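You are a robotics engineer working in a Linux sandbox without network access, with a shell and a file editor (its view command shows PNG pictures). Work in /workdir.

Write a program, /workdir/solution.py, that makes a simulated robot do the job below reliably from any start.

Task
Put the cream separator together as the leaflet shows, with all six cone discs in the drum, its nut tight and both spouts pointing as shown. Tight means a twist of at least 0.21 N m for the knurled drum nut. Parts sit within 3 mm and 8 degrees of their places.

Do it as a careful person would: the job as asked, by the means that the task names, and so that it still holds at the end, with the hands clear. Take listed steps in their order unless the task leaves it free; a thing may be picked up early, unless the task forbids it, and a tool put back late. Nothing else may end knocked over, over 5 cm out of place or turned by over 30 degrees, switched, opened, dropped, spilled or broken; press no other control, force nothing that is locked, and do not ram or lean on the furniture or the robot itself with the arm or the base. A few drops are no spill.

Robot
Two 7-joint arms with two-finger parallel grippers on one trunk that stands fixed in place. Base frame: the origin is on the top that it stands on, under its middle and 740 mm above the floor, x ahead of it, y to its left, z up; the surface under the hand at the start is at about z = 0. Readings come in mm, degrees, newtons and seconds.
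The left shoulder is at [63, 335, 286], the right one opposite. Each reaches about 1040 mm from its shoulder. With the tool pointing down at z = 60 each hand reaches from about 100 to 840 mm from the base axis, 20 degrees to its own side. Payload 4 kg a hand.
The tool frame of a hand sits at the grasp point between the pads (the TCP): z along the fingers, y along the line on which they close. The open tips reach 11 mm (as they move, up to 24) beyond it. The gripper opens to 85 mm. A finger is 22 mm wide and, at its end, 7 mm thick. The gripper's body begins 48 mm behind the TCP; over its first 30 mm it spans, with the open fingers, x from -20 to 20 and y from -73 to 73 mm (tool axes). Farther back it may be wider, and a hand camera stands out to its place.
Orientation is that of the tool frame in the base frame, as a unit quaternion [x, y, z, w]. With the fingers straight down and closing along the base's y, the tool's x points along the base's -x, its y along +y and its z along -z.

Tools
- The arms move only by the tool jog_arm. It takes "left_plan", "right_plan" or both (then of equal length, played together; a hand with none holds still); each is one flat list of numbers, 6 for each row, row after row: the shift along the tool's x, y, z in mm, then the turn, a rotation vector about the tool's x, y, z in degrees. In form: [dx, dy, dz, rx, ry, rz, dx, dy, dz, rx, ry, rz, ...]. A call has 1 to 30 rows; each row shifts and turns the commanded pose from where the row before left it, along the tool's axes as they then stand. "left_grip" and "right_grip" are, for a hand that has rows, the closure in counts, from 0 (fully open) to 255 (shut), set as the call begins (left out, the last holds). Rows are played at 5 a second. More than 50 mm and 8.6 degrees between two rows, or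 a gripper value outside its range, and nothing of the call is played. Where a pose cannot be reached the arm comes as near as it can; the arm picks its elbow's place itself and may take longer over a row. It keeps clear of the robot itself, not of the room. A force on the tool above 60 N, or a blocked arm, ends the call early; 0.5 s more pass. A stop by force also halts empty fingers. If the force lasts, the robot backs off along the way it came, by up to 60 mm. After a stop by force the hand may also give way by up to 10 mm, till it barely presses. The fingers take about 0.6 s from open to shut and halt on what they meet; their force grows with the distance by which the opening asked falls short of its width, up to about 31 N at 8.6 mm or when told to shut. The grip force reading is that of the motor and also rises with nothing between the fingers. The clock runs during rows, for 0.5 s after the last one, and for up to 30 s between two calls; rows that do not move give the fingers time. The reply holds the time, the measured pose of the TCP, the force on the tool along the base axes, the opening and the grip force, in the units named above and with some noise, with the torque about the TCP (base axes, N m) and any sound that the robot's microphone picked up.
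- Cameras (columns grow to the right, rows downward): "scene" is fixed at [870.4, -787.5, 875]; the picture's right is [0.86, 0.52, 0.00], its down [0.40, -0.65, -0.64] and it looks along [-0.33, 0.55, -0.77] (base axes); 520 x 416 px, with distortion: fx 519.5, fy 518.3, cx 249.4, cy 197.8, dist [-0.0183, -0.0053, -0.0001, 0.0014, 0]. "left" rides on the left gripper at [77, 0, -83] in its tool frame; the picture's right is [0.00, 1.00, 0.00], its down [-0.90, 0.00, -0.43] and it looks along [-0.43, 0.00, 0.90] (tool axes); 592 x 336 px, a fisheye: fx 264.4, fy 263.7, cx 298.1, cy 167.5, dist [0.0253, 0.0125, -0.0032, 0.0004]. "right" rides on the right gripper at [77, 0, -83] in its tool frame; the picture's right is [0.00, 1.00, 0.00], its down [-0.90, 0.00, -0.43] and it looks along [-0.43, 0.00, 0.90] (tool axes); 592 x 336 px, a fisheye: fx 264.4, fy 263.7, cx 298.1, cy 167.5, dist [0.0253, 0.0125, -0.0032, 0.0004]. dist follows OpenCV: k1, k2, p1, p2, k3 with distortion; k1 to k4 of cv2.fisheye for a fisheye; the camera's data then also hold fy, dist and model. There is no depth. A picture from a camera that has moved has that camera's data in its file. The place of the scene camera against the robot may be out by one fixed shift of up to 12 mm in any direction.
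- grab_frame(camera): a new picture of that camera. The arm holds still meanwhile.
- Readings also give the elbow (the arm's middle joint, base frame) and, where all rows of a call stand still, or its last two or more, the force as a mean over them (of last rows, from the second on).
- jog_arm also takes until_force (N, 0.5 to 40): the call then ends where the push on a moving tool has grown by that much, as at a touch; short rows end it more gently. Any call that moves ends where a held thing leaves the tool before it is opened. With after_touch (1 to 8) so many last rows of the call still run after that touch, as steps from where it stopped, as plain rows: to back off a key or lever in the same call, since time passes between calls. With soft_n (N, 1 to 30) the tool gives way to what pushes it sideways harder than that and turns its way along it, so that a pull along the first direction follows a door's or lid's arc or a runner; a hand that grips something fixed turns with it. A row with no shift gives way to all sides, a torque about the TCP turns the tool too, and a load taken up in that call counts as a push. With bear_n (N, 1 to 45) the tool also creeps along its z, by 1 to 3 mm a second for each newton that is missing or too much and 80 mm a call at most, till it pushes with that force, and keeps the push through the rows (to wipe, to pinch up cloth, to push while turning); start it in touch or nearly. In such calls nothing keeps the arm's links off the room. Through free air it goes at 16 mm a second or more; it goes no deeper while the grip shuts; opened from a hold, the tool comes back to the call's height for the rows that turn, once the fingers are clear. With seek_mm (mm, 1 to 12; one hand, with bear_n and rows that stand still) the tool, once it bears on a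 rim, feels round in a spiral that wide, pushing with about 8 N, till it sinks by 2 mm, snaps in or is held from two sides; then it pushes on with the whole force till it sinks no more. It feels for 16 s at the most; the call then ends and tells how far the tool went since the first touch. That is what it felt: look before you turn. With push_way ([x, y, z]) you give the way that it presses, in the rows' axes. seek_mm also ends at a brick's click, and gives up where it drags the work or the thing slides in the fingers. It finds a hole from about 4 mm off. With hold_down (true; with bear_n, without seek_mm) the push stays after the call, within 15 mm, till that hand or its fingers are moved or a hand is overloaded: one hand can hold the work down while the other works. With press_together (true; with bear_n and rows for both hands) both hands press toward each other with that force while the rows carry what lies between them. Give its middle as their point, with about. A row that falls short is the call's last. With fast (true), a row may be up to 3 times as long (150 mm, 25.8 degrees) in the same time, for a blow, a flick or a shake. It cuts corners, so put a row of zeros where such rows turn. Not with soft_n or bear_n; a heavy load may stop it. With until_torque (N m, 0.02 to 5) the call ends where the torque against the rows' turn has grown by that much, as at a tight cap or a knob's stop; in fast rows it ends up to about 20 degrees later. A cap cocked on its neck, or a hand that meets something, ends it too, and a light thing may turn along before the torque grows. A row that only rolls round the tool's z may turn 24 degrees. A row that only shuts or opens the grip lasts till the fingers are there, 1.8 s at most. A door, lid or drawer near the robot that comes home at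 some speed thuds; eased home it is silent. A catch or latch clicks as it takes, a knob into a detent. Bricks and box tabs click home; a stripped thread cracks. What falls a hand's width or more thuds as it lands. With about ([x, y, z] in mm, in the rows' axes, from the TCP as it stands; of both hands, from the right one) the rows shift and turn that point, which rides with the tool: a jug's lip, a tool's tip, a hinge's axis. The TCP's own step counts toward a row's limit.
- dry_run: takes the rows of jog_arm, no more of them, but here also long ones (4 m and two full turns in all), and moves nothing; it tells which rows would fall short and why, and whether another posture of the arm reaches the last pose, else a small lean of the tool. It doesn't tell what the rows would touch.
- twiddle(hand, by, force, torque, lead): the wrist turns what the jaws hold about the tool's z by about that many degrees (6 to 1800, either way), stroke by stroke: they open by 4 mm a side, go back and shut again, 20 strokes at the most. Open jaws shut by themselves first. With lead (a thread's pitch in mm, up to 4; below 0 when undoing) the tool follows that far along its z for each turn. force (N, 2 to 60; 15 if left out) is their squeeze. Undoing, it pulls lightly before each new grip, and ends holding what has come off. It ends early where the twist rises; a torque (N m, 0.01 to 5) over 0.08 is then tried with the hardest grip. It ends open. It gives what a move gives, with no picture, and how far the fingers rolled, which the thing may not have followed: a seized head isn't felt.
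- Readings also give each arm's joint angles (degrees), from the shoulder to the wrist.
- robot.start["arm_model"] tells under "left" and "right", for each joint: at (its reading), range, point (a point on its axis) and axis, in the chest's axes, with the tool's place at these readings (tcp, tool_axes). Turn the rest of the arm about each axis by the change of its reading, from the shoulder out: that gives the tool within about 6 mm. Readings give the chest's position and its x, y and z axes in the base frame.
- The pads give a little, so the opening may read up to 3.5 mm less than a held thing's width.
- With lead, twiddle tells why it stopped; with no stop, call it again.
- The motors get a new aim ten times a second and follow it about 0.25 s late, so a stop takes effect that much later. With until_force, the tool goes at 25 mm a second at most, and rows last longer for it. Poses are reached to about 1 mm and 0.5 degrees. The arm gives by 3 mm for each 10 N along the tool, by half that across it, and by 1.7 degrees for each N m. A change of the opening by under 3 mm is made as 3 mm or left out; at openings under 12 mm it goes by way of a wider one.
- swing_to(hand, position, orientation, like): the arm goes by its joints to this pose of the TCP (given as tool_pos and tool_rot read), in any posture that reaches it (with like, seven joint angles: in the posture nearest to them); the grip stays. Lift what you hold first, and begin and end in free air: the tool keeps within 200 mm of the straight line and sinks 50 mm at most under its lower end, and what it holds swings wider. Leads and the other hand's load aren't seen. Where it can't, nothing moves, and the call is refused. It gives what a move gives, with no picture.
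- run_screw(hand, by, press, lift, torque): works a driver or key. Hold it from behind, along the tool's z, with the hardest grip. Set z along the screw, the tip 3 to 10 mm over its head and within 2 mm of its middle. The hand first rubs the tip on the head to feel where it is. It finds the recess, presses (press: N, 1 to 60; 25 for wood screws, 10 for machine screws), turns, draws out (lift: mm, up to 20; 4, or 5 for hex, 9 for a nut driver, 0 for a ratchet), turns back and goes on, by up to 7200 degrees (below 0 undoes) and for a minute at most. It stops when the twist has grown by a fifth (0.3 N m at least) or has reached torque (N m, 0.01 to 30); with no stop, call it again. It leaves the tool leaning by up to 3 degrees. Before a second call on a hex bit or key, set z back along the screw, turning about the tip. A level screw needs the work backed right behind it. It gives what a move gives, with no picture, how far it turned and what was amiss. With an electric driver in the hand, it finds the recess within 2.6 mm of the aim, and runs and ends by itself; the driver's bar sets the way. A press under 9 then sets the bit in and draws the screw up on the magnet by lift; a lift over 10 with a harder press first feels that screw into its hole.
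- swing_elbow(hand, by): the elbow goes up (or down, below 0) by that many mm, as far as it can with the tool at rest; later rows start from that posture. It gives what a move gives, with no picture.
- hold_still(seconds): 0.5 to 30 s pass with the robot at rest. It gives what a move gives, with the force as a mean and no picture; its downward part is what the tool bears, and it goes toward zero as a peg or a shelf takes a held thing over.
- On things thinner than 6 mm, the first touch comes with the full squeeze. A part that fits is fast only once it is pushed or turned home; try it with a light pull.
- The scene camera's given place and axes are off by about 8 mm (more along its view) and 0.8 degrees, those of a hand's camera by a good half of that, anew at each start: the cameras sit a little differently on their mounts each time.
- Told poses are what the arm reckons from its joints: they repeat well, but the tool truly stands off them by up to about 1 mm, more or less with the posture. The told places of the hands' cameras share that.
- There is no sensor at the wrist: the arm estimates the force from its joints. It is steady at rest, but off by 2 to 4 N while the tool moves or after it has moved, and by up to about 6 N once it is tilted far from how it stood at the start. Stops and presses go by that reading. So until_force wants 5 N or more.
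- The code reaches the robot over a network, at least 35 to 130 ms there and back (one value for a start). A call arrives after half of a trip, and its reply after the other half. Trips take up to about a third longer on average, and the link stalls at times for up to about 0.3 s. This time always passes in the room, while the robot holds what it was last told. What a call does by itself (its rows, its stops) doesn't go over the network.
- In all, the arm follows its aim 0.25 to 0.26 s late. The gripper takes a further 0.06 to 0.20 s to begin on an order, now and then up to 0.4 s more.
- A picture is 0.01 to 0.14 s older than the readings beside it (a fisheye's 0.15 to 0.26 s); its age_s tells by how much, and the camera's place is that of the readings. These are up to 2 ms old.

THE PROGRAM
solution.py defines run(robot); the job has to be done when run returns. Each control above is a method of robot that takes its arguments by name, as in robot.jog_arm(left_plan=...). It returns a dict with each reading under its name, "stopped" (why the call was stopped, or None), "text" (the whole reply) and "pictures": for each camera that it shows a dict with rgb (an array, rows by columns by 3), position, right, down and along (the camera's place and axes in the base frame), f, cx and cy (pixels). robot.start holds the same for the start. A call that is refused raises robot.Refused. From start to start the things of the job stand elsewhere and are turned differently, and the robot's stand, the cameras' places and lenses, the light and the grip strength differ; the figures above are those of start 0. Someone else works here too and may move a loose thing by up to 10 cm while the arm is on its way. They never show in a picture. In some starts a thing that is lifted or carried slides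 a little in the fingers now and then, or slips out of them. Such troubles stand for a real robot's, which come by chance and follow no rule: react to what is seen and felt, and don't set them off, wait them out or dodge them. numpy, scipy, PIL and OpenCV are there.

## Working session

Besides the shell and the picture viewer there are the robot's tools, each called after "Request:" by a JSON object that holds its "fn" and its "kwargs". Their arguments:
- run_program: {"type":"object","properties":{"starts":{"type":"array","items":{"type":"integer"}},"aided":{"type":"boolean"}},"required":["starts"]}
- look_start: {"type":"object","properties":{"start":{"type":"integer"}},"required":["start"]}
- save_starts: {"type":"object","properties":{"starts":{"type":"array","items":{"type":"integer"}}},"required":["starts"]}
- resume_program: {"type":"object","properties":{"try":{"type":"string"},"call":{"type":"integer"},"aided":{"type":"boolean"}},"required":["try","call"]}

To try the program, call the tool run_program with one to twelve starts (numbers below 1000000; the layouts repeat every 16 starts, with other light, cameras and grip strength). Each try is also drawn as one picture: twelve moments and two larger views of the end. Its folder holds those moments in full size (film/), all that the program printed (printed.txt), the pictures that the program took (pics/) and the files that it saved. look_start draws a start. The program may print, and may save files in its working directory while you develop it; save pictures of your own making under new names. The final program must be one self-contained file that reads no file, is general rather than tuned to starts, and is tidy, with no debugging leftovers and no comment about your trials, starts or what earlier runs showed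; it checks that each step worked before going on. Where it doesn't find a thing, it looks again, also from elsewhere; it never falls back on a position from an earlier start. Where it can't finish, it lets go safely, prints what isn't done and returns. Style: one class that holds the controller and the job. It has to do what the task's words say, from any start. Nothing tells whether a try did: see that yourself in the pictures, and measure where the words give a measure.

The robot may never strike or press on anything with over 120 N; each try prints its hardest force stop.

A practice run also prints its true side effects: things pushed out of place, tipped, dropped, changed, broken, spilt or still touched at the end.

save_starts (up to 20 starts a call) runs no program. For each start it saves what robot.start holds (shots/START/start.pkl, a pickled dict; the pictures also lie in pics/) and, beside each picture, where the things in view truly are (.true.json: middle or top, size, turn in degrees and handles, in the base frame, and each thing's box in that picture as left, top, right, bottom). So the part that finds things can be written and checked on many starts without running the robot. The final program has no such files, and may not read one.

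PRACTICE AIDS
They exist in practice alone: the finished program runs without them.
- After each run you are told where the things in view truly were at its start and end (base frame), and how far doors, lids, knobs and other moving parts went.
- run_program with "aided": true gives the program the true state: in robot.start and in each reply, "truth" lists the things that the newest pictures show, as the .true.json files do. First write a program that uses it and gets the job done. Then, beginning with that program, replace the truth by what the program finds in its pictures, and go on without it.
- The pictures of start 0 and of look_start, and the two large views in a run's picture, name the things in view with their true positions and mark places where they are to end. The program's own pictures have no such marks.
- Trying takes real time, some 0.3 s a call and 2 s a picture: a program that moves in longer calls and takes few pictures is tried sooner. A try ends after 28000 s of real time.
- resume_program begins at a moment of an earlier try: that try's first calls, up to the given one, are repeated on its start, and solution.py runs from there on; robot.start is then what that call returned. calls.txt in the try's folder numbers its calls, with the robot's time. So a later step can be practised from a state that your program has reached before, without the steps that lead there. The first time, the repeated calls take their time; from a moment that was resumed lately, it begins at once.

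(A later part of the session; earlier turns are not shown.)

```bash
cd /workdir; ls dev; wc -l dev/p*.py
```

```text
base.py
build.sh
cam.py
drops.py
e1.py
e10.py
e11.py
e12.py
e13.py
e14.py
e15.py
e16.py
e17.py
e18.py
e19.py
e2.py
e20.py
e21.py
e22.py
e23.py
e3.py
e4.py
e5.py
e6.py
e7.py
e8.py
e9.py
ed.py
fitgeo.py
g_crank.py
g_drum.py
g_left.py
g_plinth.py
g_rest.py
g_stand.py
lab.py
lg.sh
lh.sh
mock.py
mock2.py
mont.py
mount4_l.npy
mount4_r.npy
mounts.pkl
offcal.py
old
ov.py
p1_geom.py
p2_shapes.py
p3_vision.py
p3b_search.py
p3c_fallen.py
p4_arm.py
p5_job.py
pc.py
prof.py
pt.py
pv.py
r_all.py
r_res.py
res.sh
sv.py
t1.py
t10.py
t11.py
t12.py
t13.py
t14.py
t15.py
t16.py
t17.py
t2.py
t20.py
t21.py
t22.py
t23.py
t24.py
t25.py
t26.py
t27.py
t28.py
t29.py
t3.py
t30.py
t31.py
t32.py
t33.py
t4.py
t5.py
t6.py
t7.py
t8.py
t9.py
tb.py
world0.pkl
world1.pkl
world11.pkl
world12.pkl
world15.pkl
world2.pkl
world3.pkl
world4.pkl
world5.pkl
world6.pkl
world7.pkl
world9.pkl
wv.py
x_base.py
x_debug.py
   234 dev/p1_geom.py
    78 dev/p2_shapes.py
   178 dev/p3_vision.py
   269 dev/p3b_search.py
   101 dev/p3c_fallen.py
   151 dev/p4_arm.py
  1147 dev/p5_job.py
     8 dev/pc.py
    35 dev/prof.py
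    15 dev/pt.py
    33 dev/pv.py
  2249 total
```

```bash
cd /workdir/dev; cat p5_job.py
```

```text
# ---------------------------------------------------------------------------------- the job

def grip_of(width, tips, leans=(0,), wall=0, slant=0, spacing=15, to_seat=True, awkward=0, swivel=3,
            press=0, at=0):
    """A way to grip a part: the width between the fingers, and the height of their tips on it.

    leans: by how much the hand may lean. wall, slant: the radius and slope of a pinched wall.
    spacing: the angle between grasps. to_seat: whether the fingers have room at the seat.
    swivel: by how much a picture may find the part turned between the pads.
    press: by how much the tips may press on the top that the part lies on.
    at: how far along the part's x the gripped piece stands.
    """
    return SimpleNamespace(**locals())


def rescue_grip(width, height, **more):
    """A grip from any side on a fallen part, at this height on it."""
    return grip_of(width, height, **{'leans': range(-170, 181, 10), 'to_seat': False, **more})


def step_of(kind, seat, entry, *grips, yaw=None, drop=0, proud=0, leeway=2.5):
    """One step of the leaflet.

    seat: the part's height on the stand. entry: how far above that it meets what guides it.
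    yaw: its turn against the stand, if that matters. drop: how far above its seat it is let go.
    proud: how far above its seat it stays till it is screwed down.
    leeway: how far from its seat it may seem to be afterwards.
    """
    return SimpleNamespace(kind=kind, seat=shift(0, 0, seat) @ turn(Z * (yaw or 0)), entry=entry,
                           grips=grips, round=yaw is None, drop=drop, proud=proud, leeway=leeway, way=-Z)


LEANS = (0, 8, -8, 16, -16, 24, -24)
LEAFLET = [
    SimpleNamespace(kind='crank', seat=shift(50, 0, 74.4) @ turn(Y * 90), entry=32,
                    grips=[grip_of(7.9, 21, (28, 22, 34))], round=False, drop=0, proud=0, leeway=2.5, way=-X),
    step_of('drum bottom', 111.7, 12, grip_of(16, 57, LEANS)),
    step_of('sealing ring', 127.7, 68, grip_of(56, -8, spacing=30), grip_of(56, -4, awkward=8),
            grip_of(56, -0.5, awkward=16, press=2.5), drop=9.5),
    *(step_of('cone disc', 132 + 4.55 * k, 63 - 4.55 * k, grip_of(48, -3),
              grip_of(48, -1, awkward=16, press=3), drop=max(5 - 4 * k, 1.5), leeway=4) for k in range(6)),
    step_of('drum hood', 131.7, 63, grip_of(58.2, 10, LEANS[:5])),
    step_of('drum nut', 181, 14, grip_of(28.2, 2, (0, 11, -11, 22, -22, 33, -33), spacing=5), proud=8.1),
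    step_of('skim milk spout', 99.6, 95, grip_of(79.4, 62.5),
            grip_of(8.9, 54, LEANS, wall=39.2, to_seat=False), yaw=230),
    step_of('cream spout', 161.6, 33, grip_of(8.9, 29, LEANS[:5], wall=39.2),
            grip_of(79.4, 36.5, awkward=8), yaw=310),
    step_of('float chamber', 197.6, 6, grip_of(8.9, 24, LEANS, wall=39.2), grip_of(79.4, 36.5, awkward=8)),
    step_of('float', 209.3, 31, grip_of(11.4, 15, LEANS)),
    step_of('milk tank', 233.6, 6, grip_of(5.5, 60, LEANS[:5], wall=69.4, slant=6.3)),
    step_of('tap', 245.3, 18, grip_of(21.6, 77, LEANS, swivel=0.1)),
]
BY_THE_SKIRT = rescue_grip(5, 3.5, wall=41.6)
BY_THE_LIP, BY_BOTH_ENDS = rescue_grip(8.9, 35, wall=39.2), rescue_grip(41.6, 20.8, wall=31, slant=90)
RESCUE_GRIPS = {
    'crank': [rescue_grip(21.4, 54, at=54)],
    'drum bottom': [rescue_grip(58, 12), rescue_grip(16, 44)],
    'cone disc': [rescue_grip(48, 0.9)],
    'drum hood': [rescue_grip(58.2, 14)],
    'drum nut': [rescue_grip(28.2, 8, leans=range(-50, 51, 5), to_seat=True),
                 rescue_grip(28.2, 6, leans=range(-90, 91, 10))],
    'skim milk spout': [rescue_grip(67.6, 33.8, wall=31, slant=90), rescue_grip(8.9, 61, wall=39.2),
                        rescue_grip(5, 7, wall=41.6)],
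    'cream spout': [BY_BOTH_ENDS, BY_THE_LIP, BY_THE_SKIRT],
    'float chamber': [BY_BOTH_ENDS, BY_THE_LIP, BY_THE_SKIRT],
    'float': [rescue_grip(44, 6.5), rescue_grip(11.4, 21)],
    'milk tank': [rescue_grip(5.5, 75, wall=71.1, slant=6.3), BY_THE_SKIRT],
    'tap': [rescue_grip(9.4, 52), rescue_grip(9.4, 36), rescue_grip(21.6, 84)],
}
LOOSE_PARTS = ('skim milk spout', 'cream spout', 'milk tank', 'float chamber', 'crank', 'float',
               'drum hood', 'drum bottom', 'drum nut')
TOURS = [[*(('left', 610, y, 0) for y in (80, 250, 420)),
          *(('right', 610, y, 0) for y in (-600, -430, -260, -90))],
         [('right', 500, -200, -90), ('right', 500, -330, 90), ('right', 500, -520, 90),
          ('left', 500, 150, 90), ('left', 500, 330, -90)]]
DOUBTFUL, SURE, CLEAR = 0.3, 0.46, 0.6
TOLL = 0.007
NUT_PITCH, NUT_STROKE, NUT_TORQUE = 1.5, 260, 0.3
NO_WAY = -100
DRAG = 60
TAP_ROCKS = 4
STEEPEST = 50
MEETING = np.array([420, 0, 450])
SECOND_AIMS = np.array([(0, 0), (0, 0), (1.3, 0), (-1.3, 0), (0, 1.1), (0, -1.1),
                        (1.8, 1.5), (-1.8, -1.5), (1.8, -1.5), (-1.8, 1.5)])


def crank_grasp(lean):
    """The tool's pose in the crank's frame for a pinch of its arm, close to the hub."""
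    lying = shift(0, 0, 20.9) @ turn(Z * 180) @ turn(X * 90)
    corner = shift(-23.5, 0, -5) @ pointing_down(0) @ turn(-Y * lean)
    return lying @ corner @ shift(-11, 0, -tip_reach(7.9))


def grasps(step):
    """The ways to hold a part that stands: each a grip, the tool's pose and the direction from
    which the hand comes, both in the part's frame, and how awkward it is."""
    for grip in step.grips:
        behind = shift(0, 0, -tip_reach(grip.width))
        for lean in grip.leans:
            if step.kind == 'crank':
                yield grip, crank_grasp(lean), Y, abs(lean - grip.leans[0])
                continue
            aside = np.sign(lean) * min(abs(lean) / 3, 4)
            tips = grip.tips + (11 - abs(aside)) * np.sin(np.radians(abs(lean)))
            for side, spin in itertools.product((-1, 1) if grip.wall else (0,), range(-165, 195, grip.spacing)):
                pipe_hidden, pipe_in_the_way = abs(spin) > 105, side and abs(spin + 90 * side) < 40
                if step.round or not (pipe_hidden or pipe_in_the_way):
                    place = turn(Z * spin) @ shift(0, side * grip.wall, tips) @ turn(-X * side * grip.slant)
                    grasp = place @ pointing_down(0) @ turn(Y * lean) @ shift(aside, 0, 0) @ behind
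                    yield grip, grasp, Z, abs(lean) + grip.awkward


def rescue_grasps(kind, pose):
    """The ways to take a fallen part from above, just to get it off the table."""
    skin, spins = skin_of(SHAPES[kind])[::3], [turn(Z * spin) for spin in range(0, 360, 15)]
    for rank, grip in enumerate(RESCUE_GRIPS.get(kind, ())):
        for side, lean in itertools.product((-1, 1) if grip.wall else (0,), grip.leans):
            place = shift(0, side * grip.wall, grip.tips) @ turn(-X * side * grip.slant)
            place = place @ pointing_down(0) @ turn(Y * lean)
            for spin, aside, depth in itertools.product(spins, (-5, 0, 5), (3, 7)):
                grasp = shift(grip.at, 0, 0) @ spin @ place @ shift(aside, 0, depth - tip_reach(grip.width))
                _, closing, along = (pose @ grasp)[2, :3]
                if along < -0.64 and abs(closing) < 0.3:
                    points = apply(inverse(grasp), skin)
                    if not any(fouls(min(grip.width + play, 85.3), points) for play in (3, 9, 18)):
                        askew = lean_of(pose @ grasp) / 3 + 10 * abs(closing) + abs(aside)
                        yield grip, grasp, -grasp[:3, 2], 30 + 6 * rank + askew - depth


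def stood_back(hand, tool):
    """A tool pose, drawn back from a meeting of the hands and toward the hand's own side."""
    return shift(0, SIDE[hand] * 80, 0) @ tool @ shift(0, 0, -80)


def meeting_poses(kind, tools):
    """Poses of a part at which both hands, at these tool poses on it, come from their own sides."""
    across = tools['right'][:3, 2] - tools['left'][:3, 2]
    centred = turn(swing(unit(across), Y)) @ shift(-(tools['right'] + tools['left'])[:3, 3] / 2)
    weight_at = middle_of(kind, np.eye(4))
    for roll, pitch in itertools.product((0, 20, -20), range(0, 360, 15)):
        pose = shift(MEETING) @ turn(X * roll) @ turn(Y * pitch) @ centred
        hands = [(hand, pose @ tool) for hand, tool in tools.items()]
        if all(tool[2, 2] < 0.1 for _, tool in hands):
            ease = min(min(slack(hand, tool), slack(hand, stood_back(hand, tool)),
                           (115 - twist(hand, tool)) / 2, 20) for hand, tool in hands)
            lever = sum(abs(np.cross(apply(pose, weight_at) - tool[:3, 3], Z) @ tool[:3, 1])
                        for _, tool in hands)
            if ease > 0:
                yield pose, ease - lever / 8 - abs(roll) / 10


def ways_to_leave(load):
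    """Attitudes in which a held part can be left on the table, and whether it is meant to lie so.

    Where the hand can't lean far enough for that, the part is left to topple.
    """
    meant = turn(X * 90 * (load.kind == 'crank'))
    lean = swing(-Z, (meant @ inverse(load.held))[:3, 2])
    for limit in (45, 0):
        excess = max(norm(lean) - limit, 0)
        yield resting(load.kind, turn(-unit(lean) * excess) @ meant), not excess


def misfit(step, pose):
    """How far a part, in the stand's frame, is from its seat in mm; 1.6 degrees count as one."""
    skin, off = skin_of(SHAPES[step.kind]), inverse(step.seat) @ pose
    middle = (skin.min(0) + skin.max(0)) / 2
    angle = tilt_of(off) if step.round else norm(rotation_vector(off))
    return max(norm(apply(off, middle) - middle), angle / 1.6)


class Assembler:
    """Drives both arms and puts the separator together."""

    def __init__(self, robot):
        self.robot, self.state = robot, robot.start
        self.mount = dict.fromkeys(HANDS, MOUNT)
        self.hand = 'left'
        self.stand = None
        self.things = []
        self.fitted = []
        self.load = None
        self.released = None
        self.lost = None
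        self.tried = []

    # ------------------------------------------------------------------ what is known

    def tool(self, hand=None):
        hand = hand or self.hand
        pose = shift(self.state[f'{hand}_tool_pos'])
        pose[:3, :3] = Rotation.from_quat(self.state[f'{hand}_tool_rot']).as_matrix()
        return pose

    def opening(self):
        return self.state[f'{self.hand}_opening']

    def sag(self):
        """How far the elbow is below its highest place."""
        return elbow_for(self.hand, self.tool())[0][2] - self.state[f'{self.hand}_elbow'][2]

    def holds(self, grip):
        return max(grip.width - 5, 1.2) < self.opening() < grip.width + (4.5 if grip.wall else 2.5)

    def carries(self):
        return self.holds(self.load.grip) and not self.load.gone

    def known(self, kind):
        return next((thing for thing in self.things if thing.kind == kind), None)

    def remember(self, kind, pose):
        self.things.append(SimpleNamespace(kind=kind, pose=pose, fallen=False))

    def forget(self, thing):
        self.things = [other for other in self.things if other is not thing]

    def lose(self, pose, release=None):
        """Notes about where the current part was lost, and how it would be held on its seat."""
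        self.lost, self.released = SimpleNamespace(place=pose[:3, 3], release=release), None

    def machine(self):
        """The stand and the parts that are on it, as bodies."""
        if self.stand is None:
            return []
        return [(SHAPES['stand'], self.stand),
                *((SHAPES[step.kind], self.stand @ step.seat) for step in self.fitted)]

    def bodies(self, but=None, without=()):
        return self.machine() + [(SHAPES[thing.kind], thing.pose) for thing in self.things
                                 if thing is not but and thing.kind not in without]

    def ground(self):
        """The height map of the flat tops that a part can stand on."""
        tops = [(SHAPES[thing.kind], thing.pose) for thing in self.things if thing.kind in BOARDS]
        tops += [(shape[:1], pose) for shape, pose in self.machine()[:1]]
        return cv2.morphologyEx(height_map(tops, 0), cv2.MORPH_CLOSE, np.ones((3, 3)))

    def heap(self):
        """The height map of all that a fallen part can lie on."""
        return height_map(self.bodies(without=['leaflet']), 0)

    # ------------------------------------------------------------------ moving

    def play(self, rows, opening=None, **options):
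        """Plays the rows; tells whether they ran to their end."""
        if opening is not None:
            options[f'{self.hand}_grip'] = int(np.clip(round((85.3 - opening) / 0.3345), 0, 255))
        for first in range(0, len(rows), 30):
            options[f'{self.hand}_plan'] = np.ravel(rows[first:first + 30]).tolist()
            self.state = self.robot.jog_arm(**options)
            if self.load and 'left the tool' in (self.state['stopped'] or ''):
                self.load.gone = True
            if self.state['stopped'] or any(words in self.state['text'] for words in FELL_SHORT):
                return False
        return True

    def move(self, *goals, step=45, rest=0, **options):
        poses = [self.tool()]
        for goal in goals:
            poses += straight_way(self.hand, poses[-1], goal, step)
        return self.play(rows_along(poses) + [np.zeros(6)] * rest, **options)

    def settle(self, goal):
        for _ in range(2):
            change = inverse(self.tool()) @ goal
            if norm(change[:3, 3]) < 0.7 and norm(rotation_vector(change)) < 0.6:
                break
            self.move(goal, step=20, rest=1)

    def push(self, goal, way, force):
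        """Goes toward the goal till something resists; tells how far it stays short."""
        self.move(goal, step=5, until_force=force)
        return (goal - self.tool())[:3, 3] @ way

    def bear_down(self, force, rows, **options):
        return self.play(rows, bear_n=force, push_way=(-Z @ self.tool()[:3, :3]).tolist(), **options)

    def set_fingers(self, opening):
        self.play([np.zeros(6)], opening)

    def travel(self, goal, opening=None):
        """Takes the tool and its load to the goal, over everything on the way."""
        points = hand_points(self.opening())
        if opening is not None:
            points = np.vstack([points, hand_points(opening)])
        if self.load:
            points = np.vstack([points, apply(self.load.held, skin_of(SHAPES[self.load.kind])[::5])])
        hand, heights = self.hand, height_map(self.bodies(), 16)
        way = way_over(hand, self.tool(), goal, heights, points)
        if not is_passable(hand, way):
            round_about = way_over(hand, self.tool(), PARKED[hand], heights, points)
            round_about += way_over(hand, PARKED[hand], goal, heights, points)
            way = round_about if is_passable(hand, round_about) else way
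        if not self.move(*way, step=49, rest=1, opening=opening):
            raise RuntimeError(f'the {hand} arm was stopped on its way')
        if self.sag() > 35:
            self.state = self.robot.swing_elbow(hand=hand, by=self.sag())
< truncated lines 300-839 >
...slid in the fingers')

    # ------------------------------------------------------------------ changing the grip

    def regrip(self, step):
        """Gives up a grip that is of no use at the stand: to the other hand, or else to the table."""
        load, plan = self.load, None
        if load.grip not in step.grips and load.offers < 3:
            load.offers += 1
            plan = self.meeting(step, self.hand, load.grip, load.held)
        if plan:
            self.hand_over(plan)
        else:
            self.set_down(step)

    def hand_over(self, plan):
        """Holds the load out; lets go only once the other hand has it."""
        self.travel(plan.pose @ inverse(self.load.held))
        self.sight_load(self.look(), 4)
        load, offering = self.load, self.tool()
        thing = SimpleNamespace(kind=load.kind, pose=offering @ load.held)
        with self.other_hand():
            self.use(self.hand)
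            self.travel(stood_back(self.hand, thing.pose @ plan.grasp), plan.wide)
            self.move(thing.pose @ plan.grasp @ plan.back, step=25, rest=1)
            taking = self.look()
        self.sight_offered(thing, [self.look(), taking])
        load.held = inverse(offering) @ thing.pose
        with self.other_hand():
            taken = self.close_on(thing, plan)
        self.let_go()
        self.hand, self.load = plan.hand, taken
        self.clear_other_hand()
        self.sight_load(self.look(), 4)

    def clear_other_hand(self):
        with self.other_hand():
            if not self.is_parked():
                self.move(self.tool() @ shift(0, 0, -65), stood_back(self.hand, self.tool()), step=20)
                self.park()

    def clear_places(self, kind, rest, margin):
        """For each place on the bare table, the nearest to the stand first, a part's poses there."""
        skin, heights = apply(rest, skin_of(SHAPES[kind])[::5]), height_map(self.bodies(), margin)
        places = grid((200, 25), (525, 25), (0, 1)) + (500, -100, 0)
        for place in sorted(places, key=lambda p: norm(p - self.stand[:3, 3] + 60 * X)):
            poses = [shift(place) @ turn(Z * yaw) for yaw in range(0, 360, 20)]
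            poses = [pose @ rest for pose in poses if not heights[cells_of(apply(pose, skin))].any()]
            if poses and all(norm(place[:2] - old) > 70 for old in self.load.places):
                yield poses

    def place_for_load(self, step, for_good):
        """A pose for the load on a clear patch of the table, from which it can be put on if possible."""
        hand, held, heights = self.hand, self.load.held, height_map(self.bodies(), 8)
        points = hand_points(min(self.load.grip.width + 12, 85.3))

        def ease(pose):
            tool = pose @ inverse(held)
            poses = tool, tool @ self.load.back
            room = min(*(headroom(heights, pose, points) + 1 for pose in poses),
                       headroom(heights, np.eye(4), arm_points(hand, tool)))
            return (min(*(slack(hand, pose) for pose in (*poses, raised(tool, 60))), 100 * room, 10)
                    - twist(hand, tool) * (1 + lean_of(tool) / 10) / 60)

        def leads_to_seat(pose):
            plan = self.plan(step, SimpleNamespace(kind=step.kind, pose=pose, fallen=False))
            return plan and plan.direct

        for rest, meant in ways_to_leave(self.load):
            places = itertools.chain(*(itertools.islice(self.clear_places(step.kind, rest, margin), 120)
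                                       for margin in ((30, 14) if meant else (45, 25))))
            poses = (pose for pose in (max(poses, key=ease) for poses in places) if ease(pose) > 0)
            for pose in itertools.islice(poses, 40):
                if for_good or not meant or leads_to_seat(pose):
                    return pose
        raise LookupError(f'there is no room to put the {step.kind} down')

    def set_down(self, step, for_good=False):
        """Puts the load on the table; one that may have toppled there has to be looked for."""
        pose, load = self.place_for_load(step, for_good), self.load
        load.places.append(pose[:2, 3])
        self.travel(raised(pose @ inverse(load.held), 20))
        self.push(raised(pose @ inverse(load.held), -8), -Z, 6)
        self.let_go()
        self.remember(step.kind, pose)
        self.things.insert(0, self.things.pop())
        self.move(self.tool() @ load.back, step=20, rest=1)
        if (is_tipped(pose) or load.unseen > 1) and not for_good:
            self.mislay(self.things[0])
            self.move(raised(self.tool(), 70))

    def let_go(self):
        self.set_fingers(min(self.load.grip.width + 12, 85.3))
        self.load = None

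    # ------------------------------------------------------------------ putting on

    def line_up(self, step, aside):
        """Brings the load just before its guide; gives the tool's pose with the load seated.

        aside: an offset across the way in, along the camera's view and square to it.
        """
        beside_stand = height_map(self.bodies()[len(self.machine()):], 4)
        merit, yaw = self.yaw_at_stand(self.hand, step, self.load.grip, self.load.held, beside_stand)
        if merit == NO_WAY:
            self.regrip(step)
            raise RuntimeError(f'the {step.kind} needed another grip')

        def ready(before=step.entry + 7):
            tool = self.seat_for(step, self.load.held, yaw, before)
            square = unit(np.cross(self.way_in(step), (tool @ MOUNT)[:3, 2]))
            return shift(aside[0] * np.cross(square, self.way_in(step)) + aside[1] * square) @ tool

        if np.abs(ready() - self.tool()).max() > 6:
            self.travel(shift(-self.way_in(step) * 8) @ ready())
        for _ in range(4):
            before, view = ready(), self.look()
            self.sight_load(view, self.load.grip.swivel)
            self.sight_machine(view, [(SHAPES[step.kind], view.tool @ self.load.held)])
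            self.settle(ready())
            if gap([KNUCKLE], before, ready()) < 2.5:
                break
        return ready(0)

    def put_on(self, step):
        """Lines the load up and slides it home, again if it catches; then lets go of it."""
        way = self.way_in(step)
        for aside in SECOND_AIMS * (2 if step.kind == 'tap' else 1):
            seated = self.line_up(step, aside)
            goal = shift(-way * (step.drop or -1.5)) @ seated
            short = self.push(goal, way, 5 if step.kind == 'crank' else 7)
            if not self.carries():
                raise RuntimeError(f'the {step.kind} left the fingers')
            if step.kind == 'drum bottom' and 7 < short < 14:
                short = self.find_socket(goal)
            if short < step.proud + 5:
                self.released = SimpleNamespace(load=self.load, hand=self.hand, tool=self.tool())
                self.let_go()
                self.move(self.drawn_back(step, self.tool()), step=25, rest=1)
                return
            self.move(shift(-way * (step.entry + 7)) @ seated, step=10, rest=1)
        raise RuntimeError(f'the {step.kind} does not go home')

    def drawn_back(self, step, tool):
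        """The tool's pose with the open fingers clear of a part that they have put on."""
        return tool @ shift(0, 0, -45) if step.kind == 'crank' else raised(tool, 45)

    def find_socket(self, goal):
        """Turns the drum bottom on the spindle till its square socket drops over it."""
        axis, start = self.stand[:3, 3], self.tool()
        sense = max((1, -1), key=lambda s: slack(self.hand, turn(Z * s * 90, axis) @ start))
        for _ in range(10):
            tool = self.tool()
            self.bear_down(5, rows_along([turn(Z * sense * 2 * k, axis) @ tool for k in range(6)]))
            if (self.tool() - goal)[2, 3] < 8:
                break
        return self.push(raised(self.tool(), (goal - self.tool())[2, 3]), -Z, 7)

    def tighten(self, step):
        """Takes the nut squarely, runs it down in long strokes and tightens it to the torque."""
        grip, square, *_ = next(grasps(step))
        wide, advance = grip.width + 12, NUT_PITCH * NUT_STROKE / 360

        def hold(hand, height, turned=NUT_STROKE / 2):
            return self.seat_for(step, inverse(square), outward(hand, self.stand[:3, 3]) + turned, height + 2)

        self.use(max(HANDS, key=lambda hand: min(slack(hand, hold(hand, 45)), 5) + (hand == self.hand)))
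        self.travel(hold(self.hand, 45), wide)
        proud = min((self.sight_seated(step, step.proud) - step.seat)[2, 3], step.proud)
        self.move(hold(self.hand, 45), hold(self.hand, proud), step=15, rest=1, opening=wide)
        for height in np.arange(proud, 0.3, -advance):
            self.settle(hold(self.hand, height))
            self.set_fingers(0)
            turning = self.bear_down(4, rolls(NUT_STROKE), until_torque=0.5)
            self.set_fingers(wide)
            if not turning:
                break
            self.play(rolls(-NUT_STROKE))
        stops = 0
        for _ in range(5):
            self.settle(hold(self.hand, 0, 40))
            self.state = self.robot.twiddle(hand=self.hand, by=360, lead=NUT_PITCH, torque=NUT_TORQUE)
            stops += 'rose to the torque' in (self.state['stopped'] or '')
            if stops == 2:
                self.move(raised(self.tool(), 45), rest=1)
                return
        raise RuntimeError('the drum nut does not come tight')

    def stand_upright(self, step, pose):
        """Rights the tap, which has play in its socket, between fingers that close along its lean."""
        grip, square, *_ = next(grasps(step))
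        proud, wide = max((pose - self.stand @ step.seat)[2, 3], 0), grip.width + 34

        def hold(hand, height):
            middle = outward(hand, self.stand[:3, 3])
            turned = wrap(2 * (bearing(pose[:3, 2]) + 90 - middle)) / 2
            return self.seat_for(step, inverse(square), middle + turned, height)

        self.use(max(HANDS, key=lambda hand: min(slack(hand, hold(hand, 45)), 5) + (hand == self.hand)))
        self.travel(hold(self.hand, proud + 45), wide)
        self.push(hold(self.hand, proud), -Z, 7)
        self.settle(hold(self.hand, proud))
        if proud > 3:
            self.set_fingers(0)
            self.push(hold(self.hand, -1), -Z, 7)
        self.play([np.zeros(6)] * 8, grip.width + 2.5)
        self.set_fingers(wide)
        self.move(hold(self.hand, 45), step=25, rest=1)

    def correct(self, step, pose):
        """Presses down a part that was dropped into place, or takes any other off again."""
        load, tool, way = self.released.load, self.released.tool, self.way_in(step)
        point, opening = Z * load.grip.tips, min(load.grip.width + 12, 85.3)
        tool = shift(apply(pose, point) - apply(tool @ load.held, point)) @ tool
        self.use(self.released.hand)
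        if gap([KNUCKLE], self.tool(), self.drawn_back(step, tool)) > 30:
            self.travel(self.drawn_back(step, tool))
        self.move(self.drawn_back(step, tool), opening=load.grip.width - 8 if step.drop else opening)
        self.push(tool, tool[:3, 2], 7)
        if not step.drop:
            self.set_fingers(0)
        if step.drop or not self.holds(load.grip):
            self.set_fingers(opening)
            self.move(self.drawn_back(step, self.tool()), step=25, rest=1)
            return
        load.held = inverse(self.tool()) @ pose
        self.load, self.released = load, None
        self.move(shift(-way * (step.entry + 7)) @ self.tool(), step=10, rest=1)

    # ------------------------------------------------------------------ the steps

    def fit(self, step):
        """Does one step of the leaflet, or what is left of it, and checks it."""
        if self.lost:
            self.retrieve(step)
        if not self.released:
            if not self.load:
                self.pick(step)
            self.put_on(step)
        if step.proud:
            self.tighten(step)
        if step.kind == 'tap':
            self.state = self.robot.hold_still(seconds=TAP_ROCKS)
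        pose = self.sight_seated(step)
        if misfit(step, inverse(self.stand) @ pose) > step.leeway + self.released.load.leniency:
            self.released.load.leniency += 0.1 if step.kind == 'tap' else 0.3
            if step.kind == 'tap':
                self.stand_upright(step, pose)
            elif not step.proud:
                self.correct(step, pose)
            raise RuntimeError(f'the {step.kind} was not quite in its place')
        self.released, self.tried = None, []
        self.fitted.append(step)

    def recover(self, attempt):
        """After a mishap: frees the fingers of a lost load; now and then, doubts how a part lies."""
        step, load, tool = LEAFLET[min(len(self.fitted), len(LEAFLET) - 1)], self.load, self.tool()
        thing = None if load or self.released or self.lost else self.known(step.kind)
        self.clear_other_hand()
        if load and not self.carries():
            seated = self.seat_for(step, load.held, bearing(tool[:3, 0]))
            release = SimpleNamespace(load=load, hand=self.hand, tool=seated)
            self.lose(tool @ load.held, release if load.grip.to_seat and slack(self.hand, seated) > 0 else None)
            self.let_go()
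            self.move(within_reach(self.hand, self.drawn_back(step, tool), 12), step=25, rest=1)
        elif load and load.unseen > 2:
            self.set_down(step)
        elif thing and self.tried and attempt % (2 if thing.fallen else 4) == 0:
            self.mislay(thing)
        self.use(self.hand)

    def persist(self, action, tries):
        """Does something, and begins it anew after each mishap."""
        for attempt in range(tries):
            try:
                if attempt:
                    self.recover(attempt)
                return action()
            except (RuntimeError, self.robot.Refused) as trouble:
                print(f'Trying again: {trouble}.')
        raise LookupError('this step failed too often')

    def withdraw(self):
        """Puts down what is still held, and takes both hands away from the machine."""
        self.clear_other_hand()
        if self.load:
            self.set_down(LEAFLET[len(self.fitted)], for_good=True)
        self.park()

    def assemble(self):
        for step in LEAFLET[len(self.fitted):]:
            self.persist(functools.partial(self.fit, step), 20 if step.kind == 'sealing ring' else 14)

    def run(self):
        try:
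            self.persist(self.survey, 3)
            self.assemble()
        except LookupError as trouble:
            print(f'Giving up: {trouble}.')
        try:
            self.persist(self.withdraw, 3)
        except LookupError as trouble:
            print(f'The hands are not clear: {trouble}.')
        undone = [step.kind for step in LEAFLET[len(self.fitted):]]
        print(f'Not fitted: {", ".join(undone)}.' if undone else 'The separator is put together.')


def run(robot):
    Assembler(robot).run()
```

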